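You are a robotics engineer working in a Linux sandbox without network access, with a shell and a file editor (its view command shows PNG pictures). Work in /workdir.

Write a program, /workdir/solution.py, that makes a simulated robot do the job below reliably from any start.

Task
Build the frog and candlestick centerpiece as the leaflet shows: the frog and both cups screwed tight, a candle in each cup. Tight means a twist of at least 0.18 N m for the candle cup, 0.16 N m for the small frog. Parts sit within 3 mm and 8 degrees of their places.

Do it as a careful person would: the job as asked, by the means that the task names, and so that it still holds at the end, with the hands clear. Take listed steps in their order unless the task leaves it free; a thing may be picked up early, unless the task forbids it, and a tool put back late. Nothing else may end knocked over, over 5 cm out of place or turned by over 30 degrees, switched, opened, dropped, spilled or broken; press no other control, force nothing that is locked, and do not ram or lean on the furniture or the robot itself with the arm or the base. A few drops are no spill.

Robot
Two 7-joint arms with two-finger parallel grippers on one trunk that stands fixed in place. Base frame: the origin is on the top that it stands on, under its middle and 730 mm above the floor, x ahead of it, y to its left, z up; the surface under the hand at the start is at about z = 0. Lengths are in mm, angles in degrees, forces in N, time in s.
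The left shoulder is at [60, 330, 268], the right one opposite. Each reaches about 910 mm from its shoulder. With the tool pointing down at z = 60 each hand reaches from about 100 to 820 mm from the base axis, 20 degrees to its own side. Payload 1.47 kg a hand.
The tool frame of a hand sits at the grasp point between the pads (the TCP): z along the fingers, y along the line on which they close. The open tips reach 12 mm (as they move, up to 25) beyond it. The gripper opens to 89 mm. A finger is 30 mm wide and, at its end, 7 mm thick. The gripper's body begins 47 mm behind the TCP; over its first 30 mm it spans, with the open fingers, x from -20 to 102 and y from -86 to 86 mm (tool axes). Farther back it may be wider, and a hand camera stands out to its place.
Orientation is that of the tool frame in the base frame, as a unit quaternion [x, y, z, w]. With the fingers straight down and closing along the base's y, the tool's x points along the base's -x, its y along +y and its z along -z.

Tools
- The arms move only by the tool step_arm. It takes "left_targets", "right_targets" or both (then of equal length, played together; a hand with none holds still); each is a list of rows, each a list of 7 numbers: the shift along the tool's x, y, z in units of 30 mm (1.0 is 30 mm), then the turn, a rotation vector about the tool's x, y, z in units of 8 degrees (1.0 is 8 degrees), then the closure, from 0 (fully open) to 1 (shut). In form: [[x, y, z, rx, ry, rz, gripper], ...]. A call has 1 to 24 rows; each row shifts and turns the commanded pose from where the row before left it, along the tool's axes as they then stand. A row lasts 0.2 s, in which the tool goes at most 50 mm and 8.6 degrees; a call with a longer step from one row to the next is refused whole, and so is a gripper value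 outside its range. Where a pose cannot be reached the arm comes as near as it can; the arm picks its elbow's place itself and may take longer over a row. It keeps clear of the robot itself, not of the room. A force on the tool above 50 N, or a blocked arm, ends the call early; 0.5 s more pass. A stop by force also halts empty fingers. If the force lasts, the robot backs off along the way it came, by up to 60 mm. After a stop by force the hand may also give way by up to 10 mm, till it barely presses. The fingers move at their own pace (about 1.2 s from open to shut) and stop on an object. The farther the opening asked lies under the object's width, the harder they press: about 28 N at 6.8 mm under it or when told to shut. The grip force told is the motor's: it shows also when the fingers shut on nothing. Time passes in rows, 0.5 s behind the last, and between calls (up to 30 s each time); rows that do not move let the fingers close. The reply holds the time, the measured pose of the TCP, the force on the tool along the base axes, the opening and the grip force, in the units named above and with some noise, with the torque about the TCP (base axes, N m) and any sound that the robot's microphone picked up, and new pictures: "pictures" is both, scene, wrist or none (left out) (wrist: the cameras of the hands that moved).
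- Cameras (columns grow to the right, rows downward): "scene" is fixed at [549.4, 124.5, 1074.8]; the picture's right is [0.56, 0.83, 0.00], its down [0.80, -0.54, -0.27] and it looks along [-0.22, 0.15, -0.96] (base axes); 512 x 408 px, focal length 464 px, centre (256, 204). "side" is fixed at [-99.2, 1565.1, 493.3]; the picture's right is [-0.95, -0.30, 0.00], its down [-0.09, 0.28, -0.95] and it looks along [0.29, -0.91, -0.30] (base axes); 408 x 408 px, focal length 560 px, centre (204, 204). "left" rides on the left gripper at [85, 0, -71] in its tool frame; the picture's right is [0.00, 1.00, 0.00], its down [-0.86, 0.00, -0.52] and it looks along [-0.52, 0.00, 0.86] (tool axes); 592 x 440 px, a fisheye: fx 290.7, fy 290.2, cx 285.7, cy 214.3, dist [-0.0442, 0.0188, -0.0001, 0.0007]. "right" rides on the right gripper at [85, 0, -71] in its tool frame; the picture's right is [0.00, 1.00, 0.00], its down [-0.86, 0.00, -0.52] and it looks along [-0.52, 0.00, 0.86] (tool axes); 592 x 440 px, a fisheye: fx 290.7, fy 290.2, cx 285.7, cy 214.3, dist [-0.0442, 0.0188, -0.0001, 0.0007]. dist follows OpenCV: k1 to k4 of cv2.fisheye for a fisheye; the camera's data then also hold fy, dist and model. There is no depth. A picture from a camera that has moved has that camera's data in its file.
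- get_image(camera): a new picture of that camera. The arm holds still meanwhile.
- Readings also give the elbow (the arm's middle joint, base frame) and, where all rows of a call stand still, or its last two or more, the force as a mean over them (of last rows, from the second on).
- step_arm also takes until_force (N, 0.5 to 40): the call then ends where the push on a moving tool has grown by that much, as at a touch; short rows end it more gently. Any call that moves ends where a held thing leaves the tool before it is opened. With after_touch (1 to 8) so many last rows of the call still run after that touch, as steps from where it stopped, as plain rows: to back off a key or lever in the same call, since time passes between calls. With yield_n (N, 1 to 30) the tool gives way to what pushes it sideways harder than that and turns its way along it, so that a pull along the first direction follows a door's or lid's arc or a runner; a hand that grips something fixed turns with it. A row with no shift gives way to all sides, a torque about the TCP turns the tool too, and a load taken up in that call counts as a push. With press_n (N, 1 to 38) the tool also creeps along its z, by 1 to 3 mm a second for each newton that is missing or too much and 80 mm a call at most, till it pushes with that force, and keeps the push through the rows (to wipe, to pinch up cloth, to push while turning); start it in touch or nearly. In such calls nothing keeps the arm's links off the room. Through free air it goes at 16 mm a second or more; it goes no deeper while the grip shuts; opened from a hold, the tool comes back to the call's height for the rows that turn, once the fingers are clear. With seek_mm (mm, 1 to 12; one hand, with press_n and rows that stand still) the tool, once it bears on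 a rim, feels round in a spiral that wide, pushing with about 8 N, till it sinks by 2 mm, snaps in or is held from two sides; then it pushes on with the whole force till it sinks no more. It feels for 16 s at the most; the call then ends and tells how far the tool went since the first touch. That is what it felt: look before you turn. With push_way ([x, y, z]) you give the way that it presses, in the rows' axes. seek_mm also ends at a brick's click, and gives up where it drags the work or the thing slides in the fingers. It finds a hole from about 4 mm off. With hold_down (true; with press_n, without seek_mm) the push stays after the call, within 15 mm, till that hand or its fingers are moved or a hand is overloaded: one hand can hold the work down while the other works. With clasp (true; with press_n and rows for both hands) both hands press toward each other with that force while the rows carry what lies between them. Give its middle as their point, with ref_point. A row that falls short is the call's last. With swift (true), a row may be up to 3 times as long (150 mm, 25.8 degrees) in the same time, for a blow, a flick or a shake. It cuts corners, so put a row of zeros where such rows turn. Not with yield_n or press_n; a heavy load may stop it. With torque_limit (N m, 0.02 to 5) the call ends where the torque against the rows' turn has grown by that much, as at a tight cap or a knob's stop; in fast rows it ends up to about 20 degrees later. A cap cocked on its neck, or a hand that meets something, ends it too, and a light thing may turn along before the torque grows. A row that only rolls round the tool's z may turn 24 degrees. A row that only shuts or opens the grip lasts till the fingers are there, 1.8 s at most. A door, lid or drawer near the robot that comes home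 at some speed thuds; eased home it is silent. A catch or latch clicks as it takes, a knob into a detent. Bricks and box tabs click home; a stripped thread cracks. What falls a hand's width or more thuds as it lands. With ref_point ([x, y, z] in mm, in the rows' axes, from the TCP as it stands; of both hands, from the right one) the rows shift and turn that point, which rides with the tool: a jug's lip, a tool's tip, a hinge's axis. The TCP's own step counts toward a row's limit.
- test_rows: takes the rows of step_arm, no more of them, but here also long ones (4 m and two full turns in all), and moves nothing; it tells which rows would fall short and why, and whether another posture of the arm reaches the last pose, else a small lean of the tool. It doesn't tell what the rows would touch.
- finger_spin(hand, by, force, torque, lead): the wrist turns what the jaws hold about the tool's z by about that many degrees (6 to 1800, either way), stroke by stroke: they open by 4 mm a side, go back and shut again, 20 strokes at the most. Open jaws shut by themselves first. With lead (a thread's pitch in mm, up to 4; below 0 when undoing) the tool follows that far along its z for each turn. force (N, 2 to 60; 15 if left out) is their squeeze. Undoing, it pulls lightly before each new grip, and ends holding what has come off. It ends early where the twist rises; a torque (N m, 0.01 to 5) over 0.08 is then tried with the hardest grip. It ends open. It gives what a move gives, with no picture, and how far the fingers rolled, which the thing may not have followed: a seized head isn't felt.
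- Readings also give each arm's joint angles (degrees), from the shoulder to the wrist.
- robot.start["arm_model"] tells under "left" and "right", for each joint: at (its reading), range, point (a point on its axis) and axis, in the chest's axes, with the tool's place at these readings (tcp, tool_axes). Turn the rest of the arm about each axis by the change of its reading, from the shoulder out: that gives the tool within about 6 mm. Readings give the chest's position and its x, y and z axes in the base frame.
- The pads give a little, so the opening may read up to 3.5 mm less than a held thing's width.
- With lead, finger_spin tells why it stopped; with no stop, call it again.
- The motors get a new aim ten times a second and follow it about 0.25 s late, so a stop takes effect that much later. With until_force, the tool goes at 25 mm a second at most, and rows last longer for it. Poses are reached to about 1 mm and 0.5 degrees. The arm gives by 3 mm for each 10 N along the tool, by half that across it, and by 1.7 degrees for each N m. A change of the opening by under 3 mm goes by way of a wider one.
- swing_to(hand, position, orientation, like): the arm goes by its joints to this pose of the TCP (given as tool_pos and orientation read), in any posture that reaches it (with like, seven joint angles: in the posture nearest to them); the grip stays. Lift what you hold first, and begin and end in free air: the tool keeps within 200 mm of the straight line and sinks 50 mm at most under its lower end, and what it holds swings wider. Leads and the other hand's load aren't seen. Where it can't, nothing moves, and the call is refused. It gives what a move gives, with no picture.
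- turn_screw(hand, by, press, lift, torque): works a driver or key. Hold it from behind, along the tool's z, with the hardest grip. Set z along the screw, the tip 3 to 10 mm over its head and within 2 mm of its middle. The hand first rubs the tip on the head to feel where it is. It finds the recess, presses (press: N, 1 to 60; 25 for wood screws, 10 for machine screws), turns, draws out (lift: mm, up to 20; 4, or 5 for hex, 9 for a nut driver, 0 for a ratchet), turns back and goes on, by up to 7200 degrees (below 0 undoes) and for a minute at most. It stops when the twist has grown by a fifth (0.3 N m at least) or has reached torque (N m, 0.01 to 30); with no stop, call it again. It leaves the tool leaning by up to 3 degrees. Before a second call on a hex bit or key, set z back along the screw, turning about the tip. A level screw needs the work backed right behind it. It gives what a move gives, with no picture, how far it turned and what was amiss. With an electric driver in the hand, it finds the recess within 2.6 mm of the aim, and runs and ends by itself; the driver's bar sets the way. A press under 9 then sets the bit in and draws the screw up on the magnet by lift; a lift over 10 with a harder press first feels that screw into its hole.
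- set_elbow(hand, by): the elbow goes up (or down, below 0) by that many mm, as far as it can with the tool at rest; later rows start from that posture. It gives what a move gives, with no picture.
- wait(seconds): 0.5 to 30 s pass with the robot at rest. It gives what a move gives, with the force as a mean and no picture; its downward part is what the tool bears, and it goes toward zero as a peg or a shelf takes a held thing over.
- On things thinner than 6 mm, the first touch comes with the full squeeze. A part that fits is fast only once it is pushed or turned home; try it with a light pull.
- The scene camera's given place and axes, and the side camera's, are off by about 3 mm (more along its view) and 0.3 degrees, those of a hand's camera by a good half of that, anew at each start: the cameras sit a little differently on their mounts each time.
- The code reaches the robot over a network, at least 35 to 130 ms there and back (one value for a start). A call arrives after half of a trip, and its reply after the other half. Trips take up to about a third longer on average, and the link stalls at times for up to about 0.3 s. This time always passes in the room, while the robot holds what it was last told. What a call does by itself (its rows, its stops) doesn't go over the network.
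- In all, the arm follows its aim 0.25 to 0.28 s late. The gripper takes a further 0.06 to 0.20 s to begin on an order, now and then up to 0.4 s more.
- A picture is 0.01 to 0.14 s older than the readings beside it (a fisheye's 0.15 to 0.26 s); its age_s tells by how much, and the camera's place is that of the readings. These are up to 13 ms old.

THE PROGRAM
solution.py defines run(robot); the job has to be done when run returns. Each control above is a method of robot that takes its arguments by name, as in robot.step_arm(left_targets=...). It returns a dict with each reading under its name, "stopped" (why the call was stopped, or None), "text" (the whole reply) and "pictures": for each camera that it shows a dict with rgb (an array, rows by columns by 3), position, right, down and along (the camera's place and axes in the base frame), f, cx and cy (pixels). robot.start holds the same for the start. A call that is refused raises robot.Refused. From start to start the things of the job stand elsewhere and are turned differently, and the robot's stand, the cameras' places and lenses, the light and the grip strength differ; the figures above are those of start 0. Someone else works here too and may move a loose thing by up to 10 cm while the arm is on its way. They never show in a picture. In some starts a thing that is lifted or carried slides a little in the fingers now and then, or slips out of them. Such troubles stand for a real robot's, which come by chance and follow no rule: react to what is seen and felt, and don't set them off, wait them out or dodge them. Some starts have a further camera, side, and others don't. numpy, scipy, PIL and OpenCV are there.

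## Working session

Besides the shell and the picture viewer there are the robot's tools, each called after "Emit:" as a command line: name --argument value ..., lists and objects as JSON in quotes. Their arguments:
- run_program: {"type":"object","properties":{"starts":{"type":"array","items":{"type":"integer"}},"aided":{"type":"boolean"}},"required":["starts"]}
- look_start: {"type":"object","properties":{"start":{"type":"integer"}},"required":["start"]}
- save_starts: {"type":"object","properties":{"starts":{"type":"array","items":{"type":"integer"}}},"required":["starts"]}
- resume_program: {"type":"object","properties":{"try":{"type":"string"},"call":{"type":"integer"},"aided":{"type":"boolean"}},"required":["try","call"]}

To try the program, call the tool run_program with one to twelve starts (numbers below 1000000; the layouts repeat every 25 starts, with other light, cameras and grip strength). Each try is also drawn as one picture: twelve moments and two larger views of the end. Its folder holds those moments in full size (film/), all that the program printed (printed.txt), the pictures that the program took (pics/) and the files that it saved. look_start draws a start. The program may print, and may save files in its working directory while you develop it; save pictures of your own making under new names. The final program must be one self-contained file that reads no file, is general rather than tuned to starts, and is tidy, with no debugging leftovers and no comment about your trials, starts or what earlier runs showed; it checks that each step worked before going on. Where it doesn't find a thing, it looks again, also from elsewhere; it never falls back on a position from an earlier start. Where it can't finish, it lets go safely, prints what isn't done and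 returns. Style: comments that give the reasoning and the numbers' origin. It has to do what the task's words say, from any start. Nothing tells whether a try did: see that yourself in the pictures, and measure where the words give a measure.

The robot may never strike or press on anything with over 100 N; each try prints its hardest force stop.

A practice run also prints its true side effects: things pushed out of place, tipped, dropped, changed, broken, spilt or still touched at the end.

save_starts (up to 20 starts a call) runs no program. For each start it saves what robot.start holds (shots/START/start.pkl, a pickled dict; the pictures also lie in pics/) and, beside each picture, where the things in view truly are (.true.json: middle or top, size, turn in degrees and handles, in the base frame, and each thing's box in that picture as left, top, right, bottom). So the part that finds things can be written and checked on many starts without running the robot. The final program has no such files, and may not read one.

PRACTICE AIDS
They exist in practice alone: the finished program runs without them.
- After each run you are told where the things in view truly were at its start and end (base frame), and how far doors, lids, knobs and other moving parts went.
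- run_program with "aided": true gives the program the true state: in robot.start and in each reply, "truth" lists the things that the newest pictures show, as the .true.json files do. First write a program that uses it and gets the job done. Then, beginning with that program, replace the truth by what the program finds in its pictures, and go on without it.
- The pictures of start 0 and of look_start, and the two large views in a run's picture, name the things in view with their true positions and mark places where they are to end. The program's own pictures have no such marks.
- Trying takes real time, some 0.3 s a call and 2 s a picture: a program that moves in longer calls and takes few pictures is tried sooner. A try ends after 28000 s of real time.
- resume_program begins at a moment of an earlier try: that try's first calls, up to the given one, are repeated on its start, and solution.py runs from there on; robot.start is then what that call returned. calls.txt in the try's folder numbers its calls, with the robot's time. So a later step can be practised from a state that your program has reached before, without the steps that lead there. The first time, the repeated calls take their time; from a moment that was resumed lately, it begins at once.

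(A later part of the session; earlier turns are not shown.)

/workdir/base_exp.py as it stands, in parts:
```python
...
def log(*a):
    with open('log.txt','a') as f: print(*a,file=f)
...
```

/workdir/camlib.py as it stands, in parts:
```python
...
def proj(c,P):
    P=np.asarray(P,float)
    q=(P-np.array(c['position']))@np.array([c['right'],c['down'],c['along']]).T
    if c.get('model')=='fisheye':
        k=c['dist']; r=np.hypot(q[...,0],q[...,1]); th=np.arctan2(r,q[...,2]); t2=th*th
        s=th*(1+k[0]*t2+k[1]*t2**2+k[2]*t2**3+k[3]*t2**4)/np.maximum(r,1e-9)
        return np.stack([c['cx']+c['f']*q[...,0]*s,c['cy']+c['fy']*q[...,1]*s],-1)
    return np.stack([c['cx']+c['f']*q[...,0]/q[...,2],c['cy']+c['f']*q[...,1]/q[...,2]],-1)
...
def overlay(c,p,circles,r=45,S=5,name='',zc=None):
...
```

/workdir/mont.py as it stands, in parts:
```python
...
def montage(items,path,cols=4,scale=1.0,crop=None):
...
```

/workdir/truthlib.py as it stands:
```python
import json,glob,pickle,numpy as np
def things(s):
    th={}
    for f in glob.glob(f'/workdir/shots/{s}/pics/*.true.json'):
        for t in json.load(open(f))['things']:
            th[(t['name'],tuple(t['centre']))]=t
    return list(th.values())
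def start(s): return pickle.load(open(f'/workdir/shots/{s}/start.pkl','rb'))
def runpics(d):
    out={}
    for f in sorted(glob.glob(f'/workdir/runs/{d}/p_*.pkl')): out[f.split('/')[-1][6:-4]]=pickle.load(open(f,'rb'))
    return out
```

View /workdir/view/a.png

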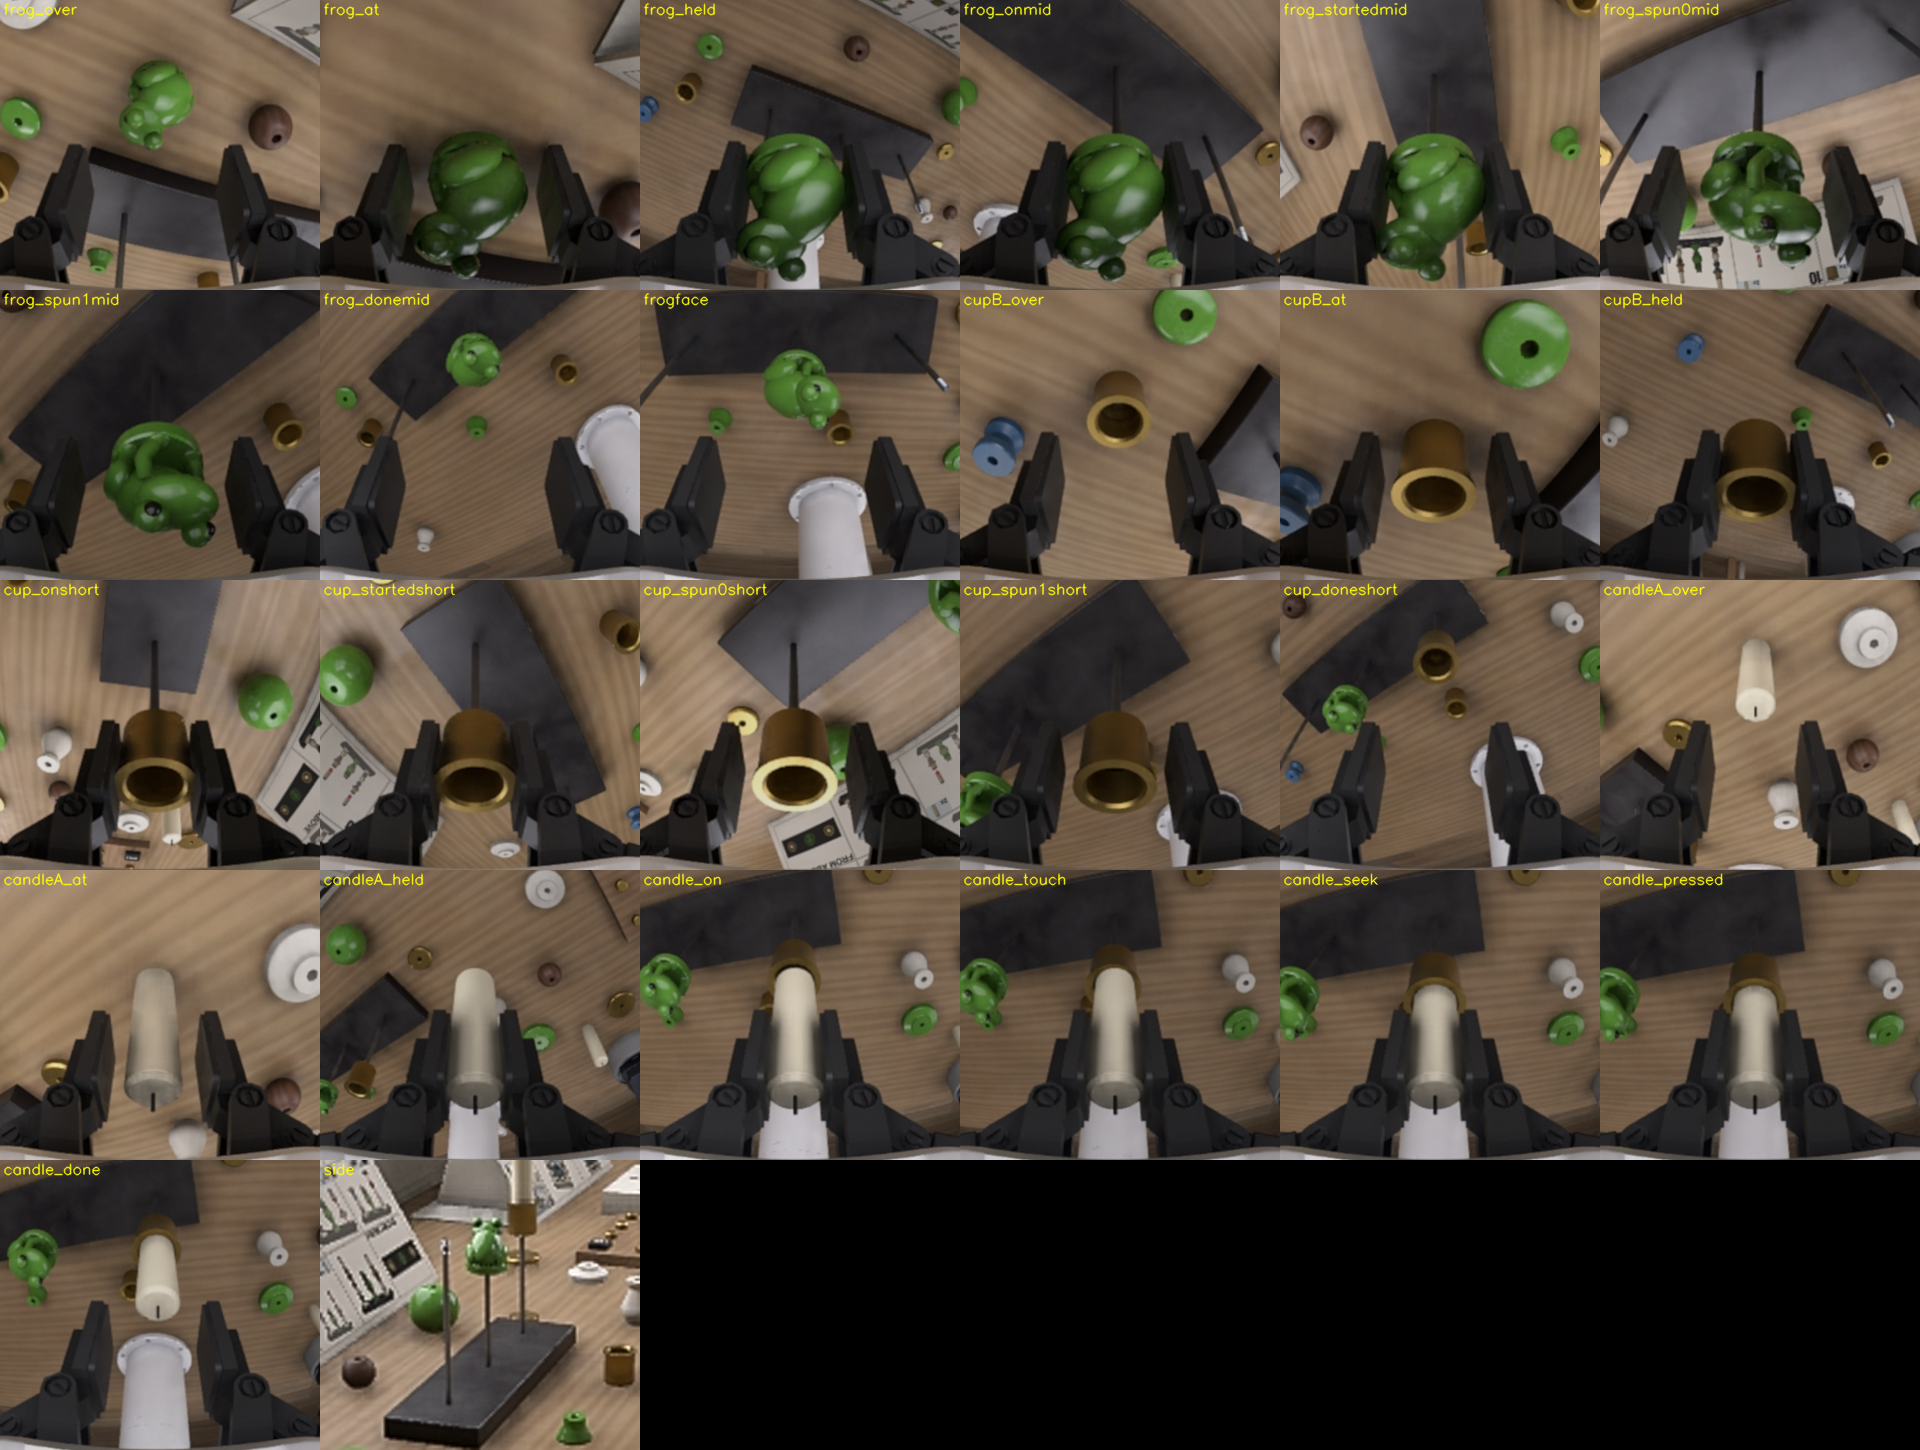

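View /workdir/view/scenes0.png

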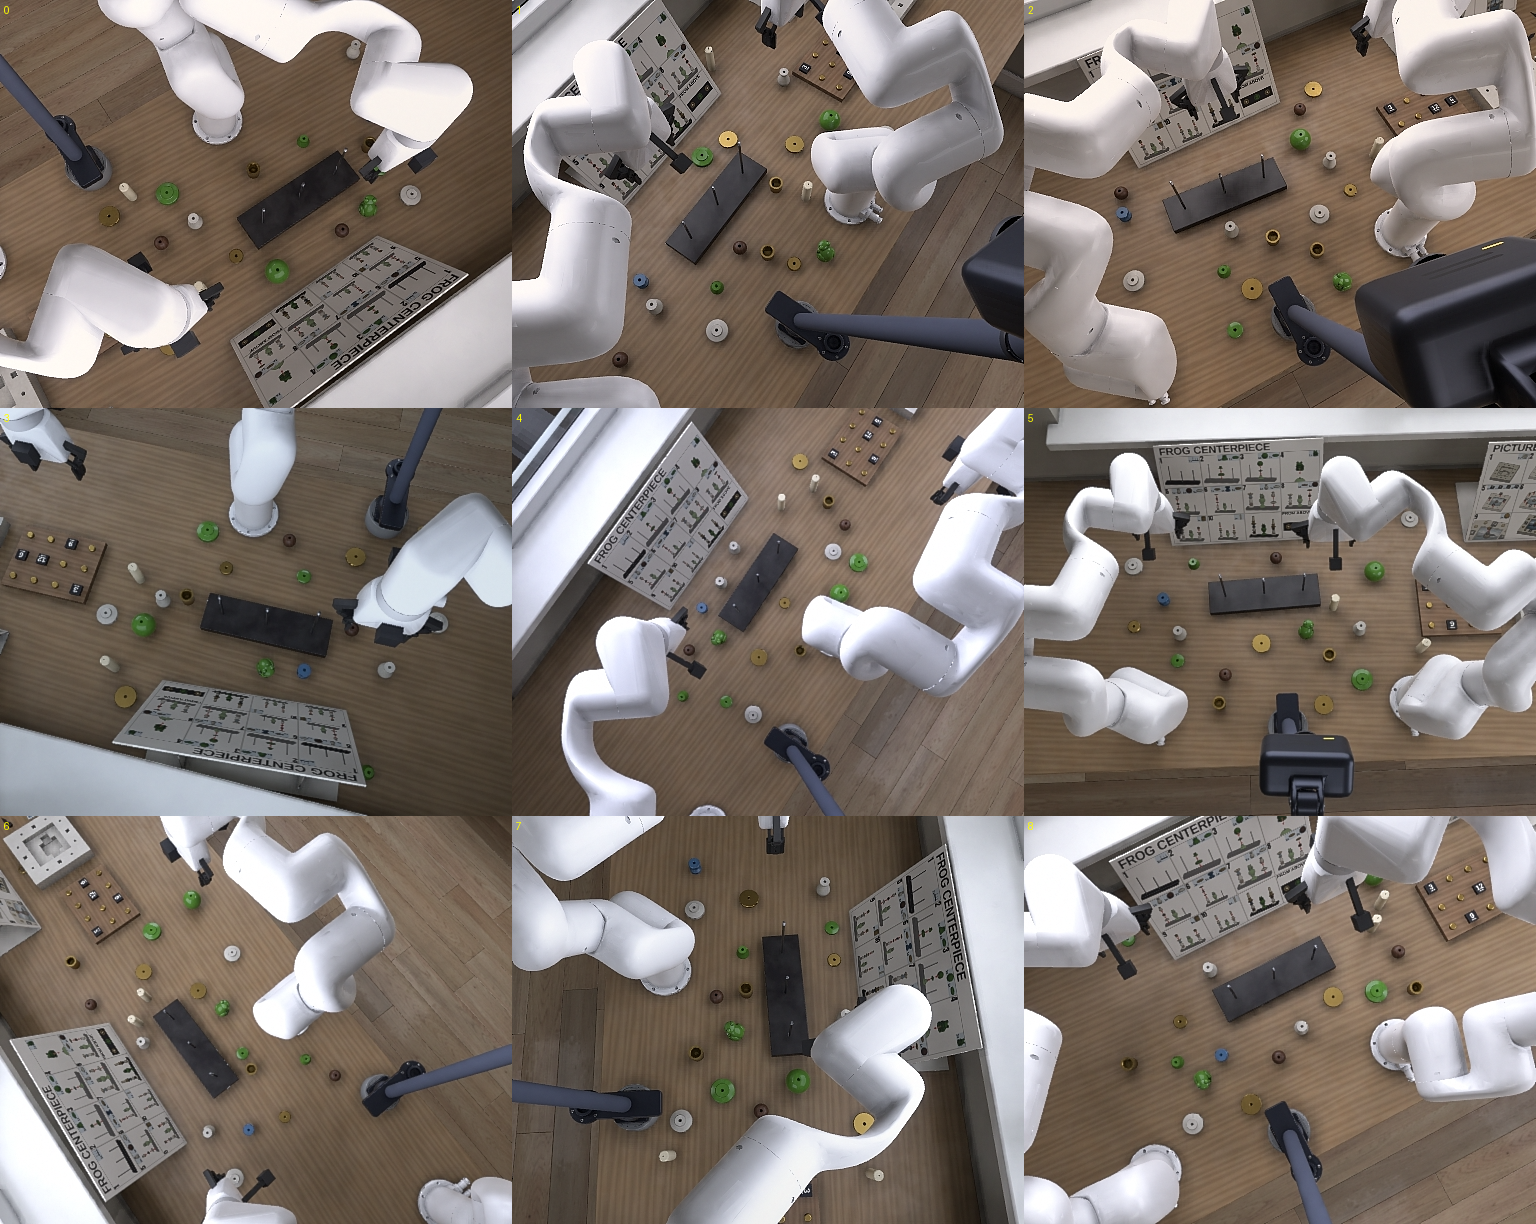

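```bash
cd /workdir; tail -32 runs/006_start3/solution.py; python3 -c "
from truthlib import *; from mont import *
P=runpics('006_start3')
montage([(k,v['rgb']) for k,v in P.items()],'view/a.png',cols=5,scale=.66)"
```

```text
            if np.abs(s.p-p).max()<tol: break
            s.cp=p+.6*(s.p-p); s.follow([(p,R)],hold=0,tag='settle')
        s.cp=p
    def fingers(s,w,hold=1):
        s.grip=float(np.clip(1-w/89,0,1)); s.read(s.r.step_arm(**{s.side+'_targets':[[0,0,0,0,0,0,s.grip]]*hold},pictures='none')); s.say('fingers %s %s'%(w,s.p))
    def say(s,txt):
        r=s.rep
        ex=[l[:200] for l in r['text'].split('\n') if not l.startswith(('left_','right_','chest','time_s')) and 'joints allow' not in l]
        log(s.side[0],txt,'t',r['time_s'],'F',r[s.side+'_ft_force'],'T',r[s.side+'_torque'],'op',r[s.side+'_opening'],r[s.side+'_finger_force'],'q',s.q.round().astype(int)[[2,3,6]],ex or '')
    def pic(s,name,cam=None):
        cam=cam or s.side
        c=s.r.get_image(camera=cam)['pictures'][cam]; c['tcp']=s.p.copy(); c['R']=s.R.copy(); c['opening']=s.rep[s.side+'_opening']; PICS[name]=c
        pickle.dump(c,open('p_%03d_%s.pkl'%(len(PICS),name),'wb'))
        return c
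def run(robot):
    L=Arm(robot,'left'); Rr=Arm(robot,'right')
    L.go([*L.p[:2],340]); Rr.go([*Rr.p[:2],340])
    def to(A,az,tw,rho=380,z=290,**kw):
        az*=A.sign; tw*=A.sign
        A.travel([*(A.S+rho*np.array([np.cos(np.radians(az)),np.sin(np.radians(az))])),z],az+180+tw,**kw)
    first,second=(L,Rr) if L.polar(L.p)[1]>-Rr.polar(Rr.p)[1] else (Rr,L)
    for A in (first,second):
        to(A,90,90*np.sign(A.q[6]),z=340)
    L.pic('scene','scene')
    for A in (L,Rr):
        s0=np.sign(A.q[6])
        for k,az in enumerate((90,55,20,-15,-50)):
            to(A,az,90*s0,hold=1); A.pic(f'{A.side}_a{k}')
        to(A,-50,0,hold=1); A.pic(f'{A.side}_m')
        for k,az in enumerate((-50,-15,20,55,90)):
            to(A,az,-90*s0,hold=1); A.pic(f'{A.side}_b{k}')
        to(A,90,0,z=340)
```

View /workdir/view/a.png

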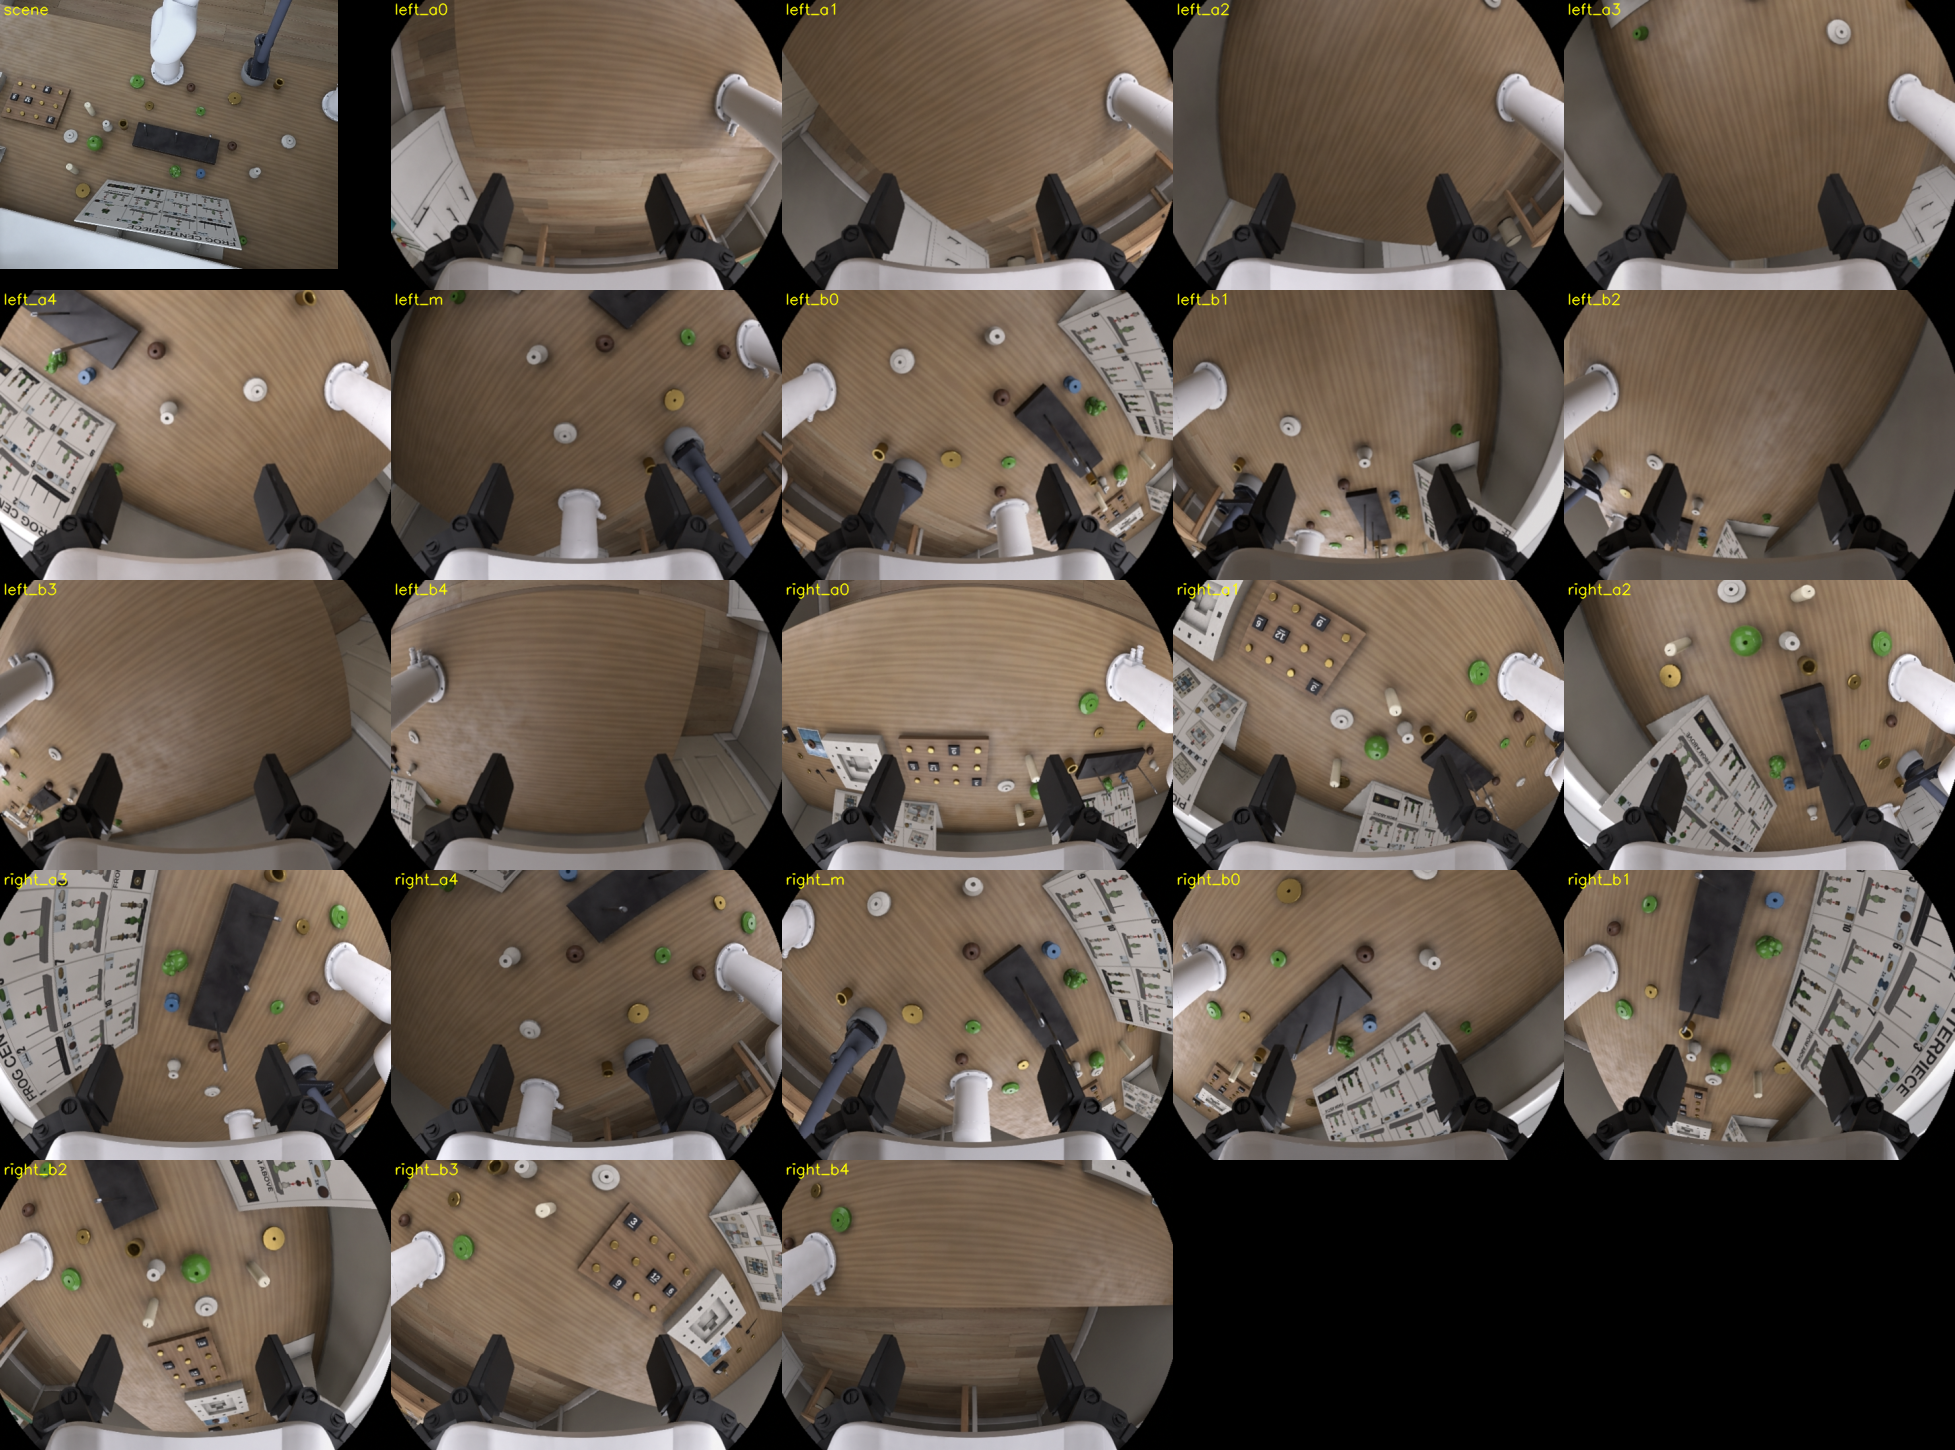

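```bash
cd /workdir; cat > cal0.py <<'EOF'
from truthlib import *; from camlib import *; from mont import *
import pickle
from scipy.optimize import least_squares
from scipy.spatial.transform import Rotation as Rot
K=np.radians(31.134); AX=np.array([[0,1,0],[-np.cos(K),0,-np.sin(K)],[-np.sin(K),0,np.cos(K)]])
def cam(c,m):
    c=dict(c); A=np.array([c['right'],c['down'],c['along']]); R=A.T@AX
    c['position']=c['tcp']+R@(np.array([85,0,-71.])+m[:3]); A=(R@Rot.from_rotvec(m[3:6],degrees=True).as_matrix()@AX.T).T
    c['right'],c['down'],c['along']=A; return c
def hole(c,P,r=3.6):
    a=np.linspace(0,2*np.pi,32,endpoint=False); ring=proj(c,P+r*np.stack([np.cos(a),np.sin(a),0*a],1)); ctr=ring.mean(0)
    g=np.log(cv2.GaussianBlur(c['rgb'].astype(np.float32).mean(2),(0,0),.5)+8)
    d=np.arange(-6,6.01,.125); D=np.stack(np.meshgrid(d,d),-1).reshape(-1,1,2); n=(ring-ctr)/np.linalg.norm(ring-ctr,axis=1)[:,None]
    f=lambda q: cv2.remap(g,q[...,0].astype(np.float32),q[...,1].astype(np.float32),cv2.INTER_LINEAR)
    s=np.minimum(f(ring+n+D)-f(ring-n+D),.8).mean(1); k=s.argmax(); return proj(c,P)+D[k,0],s[k]
if __name__=='__main__':
    pics=[('4'+k,v) for k,v in pickle.load(open('runs/004_start0/pics.pkl','rb')).items() if k[0]!='g']+[('6'+k,v) for k,v in runpics('006_start0').items() if k.startswith('left')]
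    T=[t for t in things(0) if t['name'] not in('three-rod base','short candle')]
    obs=[]
    for n,c in pics:
        c0=cam(c,np.zeros(6))
        for i,t in enumerate(T):
            P=np.array([*t['centre'][:2],t['size'][2]]); u=proj(c0,P); d=P-c0['position']; L=np.linalg.norm(d)
            if L<400 and -d[2]/L>.55 and 60<u[0]<530 and 15<u[1]<255:
                q,s=hole(c0,P)
                if s>.3: obs.append((c,i,q,L,n))
    print(len(obs))
    def res(x,full=False):
        m=x[:6]; dp=x[9:].reshape(-1,3)
        r=np.array([proj(cam(c,m),np.array([*T[i]['centre'][:2],T[i]['size'][2]])+dp[i]+x[6:9])-q for c,i,q,L,n in obs])
        return r if full else np.r_[r.ravel()/.3,dp.ravel()/.3,x[6:9]/[3,3,3],m[:3]/3,m[3:]/.5]
    s=least_squares(res,np.zeros(9+3*len(T)),loss='soft_l1'); r=res(s.x,True)
    sd=np.sqrt(np.diag(np.linalg.inv(s.jac.T@s.jac)))
    print('mount',s.x[:6].round(2),'world',s.x[6:9].round(2),'sd',sd[:9].round(2),'rms',np.median(np.abs(r),0),np.abs(r).max())
    print(s.x[9:].reshape(-1,3).round(1).tolist())
EOF
python3 cal0.py
```

```text
86
mount [ 1.52  0.1  -2.26 -0.09  0.04 -0.09] world [ 0.12 -0.27 -1.69] sd [0.12 0.13 2.67 0.03 0.03 0.02 0.13 0.13 2.67] rms [0.09703755 0.11196697] 0.9778205099815978
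[[0.3, 0.2, 0.2], [-0.2, -0.2, 0.0], [0.5, 0.0, 0.1], [-0.3, 0.5, 0.1], [0.4, -0.4, 0.2], [0.3, 0.4, -0.2], [0.3, -0.3, -0.1], [-0.2, -0.2, -0.0], [0.0, 0.0, 0.0], [-0.1, -0.5, -0.0], [-0.4, -0.3, -0.0], [-0.1, 0.3, -0.0], [-0.3, 0.1, -0.0], [-0.0, 0.2, -0.2]]
```

```bash
cd /workdir; cat > prof.py <<'EOF'
from cal0 import *
M=np.array([1.52,.1,-3.95,-.09,.04,-.09])
def sph(r,h): return [(np.sqrt(r*r-(z-h/2)**2),z) for z in np.linspace(0,h,7)]
PR={'ffoot':[(28,0),(28,8),(15,13),(15,17)],'stem':[(16,0),(16,3),(10.5,17),(11,22)],'collar':[(15,0),(18,3),(18,7),(14,10)],'ball':sph(28,50),
'rfoot':[(25,0),(25,7),(11.5,14),(11.5,18)],'bead':sph(17,29),'vase':[(10,0),(17.5,15),(9,42),(12.5,48),(12.5,52)],'ring':[(17,1),(17,7),(15.5,9)],'spool':[(15,0),(15,5),(15,25),(15,30)],
'pan':[(25,7),(25,10),(24,11)],'cup':[(15.5,0),(16,34),(11.5,34)],'candle':[(11,0),(11,80)],'frog':[(20,0),(20,7)]}
import sys
A=runpics('014_start0'); B=runpics('009_start0'); C=runpics('016_start0'); D=pickle.load(open('runs/005_start0/pics.pkl','rb')); E=runpics('010_start0')
L=[('ffoot',D['ff_at'],155,126),('stem',B['stem_at'],227,479),('collar',E['collar_at'],411,647),('ball',B['ball_at'],460,238),('rfoot',A['rfootA_at'],486,611),('bead',A['beadA_at'],465,419),('vase',A['vaseA_at'],97,730),('ring',A['ring_at'],376,180),('spool',A['spool_at'],265,661),('pan',A['panA_at'],458,-48),('cup',C['cupB_at'],329.6,601.6),('candle',C['candleA_at'],397,74),('frog',C['frog_at'],454.8,503.2)]
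out=[]
for k,c,x,y in L:
    c=cam(c,M); h=PR[k][-1][1]; p=np.array([x,y,0.])
    if k not in('cup','candle','frog'):
        q,s=hole(c,p+[0,0,h]); p[:2]=onz(c,q,h)[0,:2]; print(k,p.round(1))
    c['rgb']=(255*(c['rgb']/255)**.65).astype(np.uint8)
    out.append(overlay(c,p,PR[k]+[(3.6,h)],r=38,S=2.6 if k not in('candle','ball','frog') else 2.2,name=k))
montage(out,'view/a.png',cols=5)
EOF
python3 prof.py
```

```text
ffoot [155.5 125.7   0. ]
stem [226.  477.7   0. ]
collar [411.  646.7   0. ]
ball [459.2 237.6   0. ]
rfoot [485.5 610.6   0. ]
bead [464.6 418.9   0. ]
vase [ 97.3 729.3   0. ]
ring [376.3 180.8   0. ]
spool [265.2 660.1   0. ]
pan [458.8 -48.1   0. ]
```

View /workdir/view/a.png

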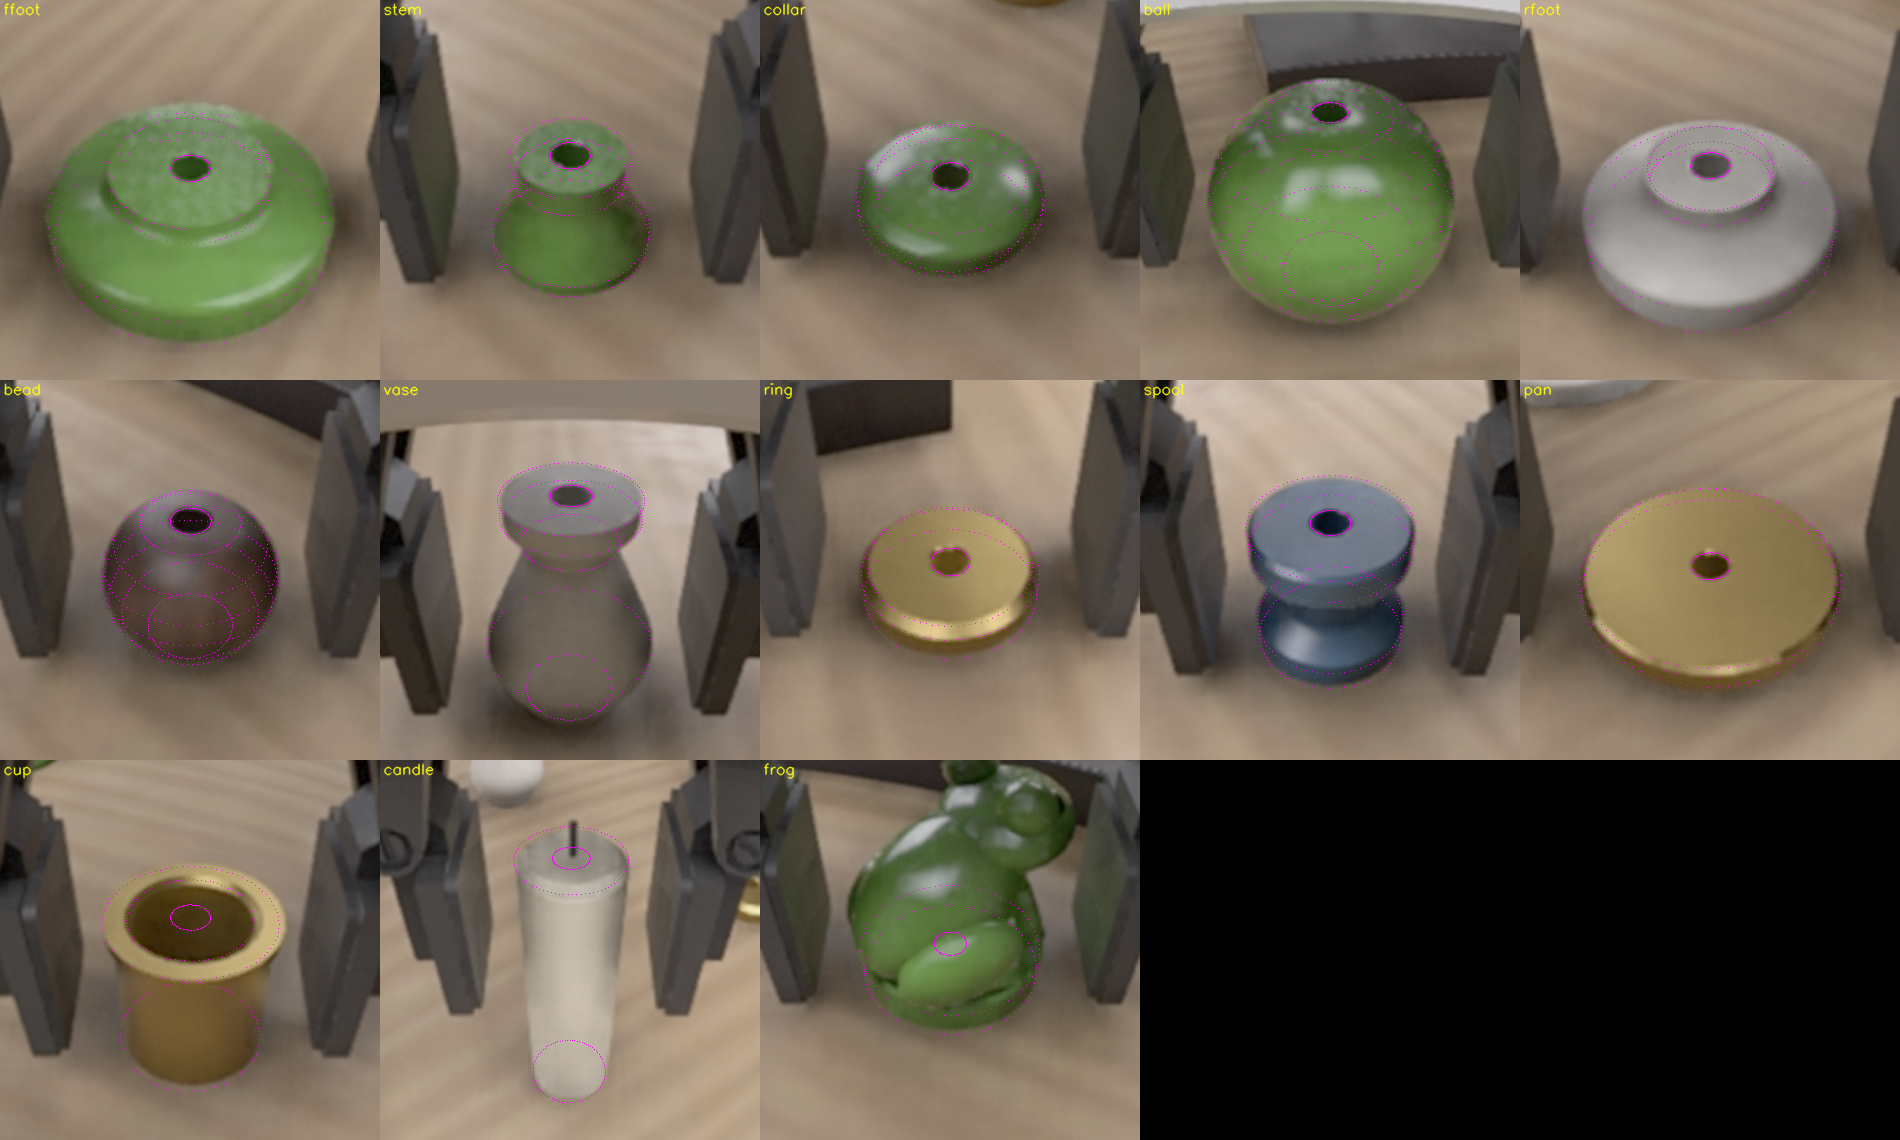

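```bash
cd /workdir; cat > colstat.py <<'EOF'
from cal0 import *
def sph(r,h): return [(np.sqrt(r*r-(z-h/2)**2),z) for z in np.linspace(0,h,7)]
PR={'finial foot':[(28,0),(28,8),(15,13),(15,17)],'tapered stem':[(16,0),(16,3),(10.5,17),(10.5,22)],'finial collar':[(14,0),(18,4),(18,6),(13,10)],'finial ball':sph(28,50),
'round foot':[(25,0),(25,7),(11.5,14),(11.5,18)],'ball bead':sph(17,29),'vase spindle':[(10,0),(17.5,15),(9,42),(12,48),(12,52)],'spacer ring':[(17,1),(17,7),(15.5,9)],'spool spindle':[(15,0),(15,30)],
'drip pan':[(25,6),(25,10),(24,11)],'cup':[(15.5,0),(16.5,34)],'short candle':[(11,0),(11,80)]}
CL={'finial foot':'green','tapered stem':'green','finial collar':'green','finial ball':'green','round foot':'white','vase spindle':'white','ball bead':'bead','spacer ring':'brass','drip pan':'brass','cup':'cup','spool spindle':'blue','short candle':'cream'}
a=np.linspace(0,2*np.pi,24,endpoint=False)
def hull(c,k,xy): return cv2.convexHull(proj(c,np.array([(xy[0]+r*np.cos(t),xy[1]+r*np.sin(t),z) for r,z in PR[k] for t in a])).astype(np.float32))[:,0]
import sys
D={}; tabs=[]
for s in (0,3,6,17,22,24):
    T=[(t['name'],t['centre']) for t in things(s) if t['name'] in PR]+([('cup',(226.4,327.7)),('cup',(330,601.6))] if s==0 else [])
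    for n,c in runpics('006_start%d'%s).items():
        if n!='scene': c=cam(c,np.zeros(6))
        H,W=c['rgb'].shape[:2]; uv=np.stack(np.meshgrid(np.arange(W),np.arange(H)),-1).reshape(-1,2); G=onz(c,uv).reshape(H,W,3)
        ok=(G[...,0]>0)&(G[...,0]<500)&(np.linalg.norm(G-c['position'],axis=2)<(650 if n!='scene' else 2000))&(c['rgb'].max(2)>20)
        if n!='scene': ok[255:]=False
        L=np.log(c['rgb'].astype(np.float32)+6); tab=np.median(L[ok],0); tabs.append((s,n,np.exp(tab)-6)); L-=tab
        F=np.stack([L.mean(2),L[...,0]-L[...,1],L[...,1]-L[...,2]],-1); used=np.zeros((H,W),np.uint8)
        for k,p in T:
            h=hull(c,k,p); m=np.zeros((H,W),np.uint8); cv2.fillConvexPoly(m,h.round().astype(int),1); used|=m
            if np.linalg.norm(np.array([*p[:2],0])-c['position'])>(520 if n!='scene' else 2000) or (n!='scene' and h[:,1].max()>255): continue
            m=cv2.erode(m,np.ones((5,5)))>0; D.setdefault(CL[k],[]).append(F[m&(c['rgb'].max(2)>8)])
        t=F[ok&(cv2.dilate(used,np.ones((7,7)))==0)]; D.setdefault('table',[]).append(t[::20])
print([(s,n[:1],t.round().astype(int).tolist()) for s,n,t in tabs if n in('scene','left_m','right_m')])
cols={'table':(90,90,90),'green':(0,255,0),'white':(255,255,255),'bead':(255,0,0),'brass':(255,255,0),'cup':(255,128,0),'blue':(60,120,255),'cream':(255,150,255)}
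ims=[]
for (i,j,xr,yr) in ((1,2,(-.9,.5),(-.7,1.3)),(0,2,(-1.8,1.2),(-.7,1.3)),(0,1,(-1.8,1.2),(-.9,.5))):
    im=np.zeros((620,620,3),np.uint8)
    for k,col in cols.items():
        X=np.concatenate(D[k]); X=X[np.random.default_rng(0).permutation(len(X))[:30000 if k=='table' else 3500]]
        u=((X[:,i]-xr[0])/(xr[1]-xr[0])*620).astype(int).clip(0,619); v=(620-(X[:,j]-yr[0])/(yr[1]-yr[0])*620).astype(int).clip(0,619); im[v,u]=col
    for g in np.arange(-1.8,1.4,.2):
        u=int((g-xr[0])/(xr[1]-xr[0])*620); v=int(620-(g-yr[0])/(yr[1]-yr[0])*620)
        cv2.putText(im,'%.1f'%g,(u-10,612),0,.33,(0,255,255)); cv2.putText(im,'%.1f'%g,(0,v+3),0,.33,(0,255,255))
    ims.append((['lum','r-g','g-b'][i]+' / '+['lum','r-g','g-b'][j],im))
montage(ims,'view/a.png',cols=3)
EOF
python3 colstat.py
```

```text
[(0, 's', [117, 94, 73]), (0, 'l', [107, 88, 68]), (0, 'r', [133, 112, 91]), (3, 's', [108, 94, 77]), (3, 'l', [104, 84, 66]), (3, 'r', [125, 103, 82]), (6, 's', [123, 105, 88]), (6, 'l', [112, 96, 79]), (6, 'r', [107, 108, 98]), (17, 's', [130, 110, 91]), (17, 'l', [104, 86, 68]), (17, 'r', [125, 105, 86]), (22, 's', [112, 95, 81]), (22, 'l', [110, 95, 77]), (22, 'r', [126, 107, 86]), (24, 's', [142, 130, 116]), (24, 'l', [119, 101, 80]), (24, 'r', [90, 74, 59])]
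```

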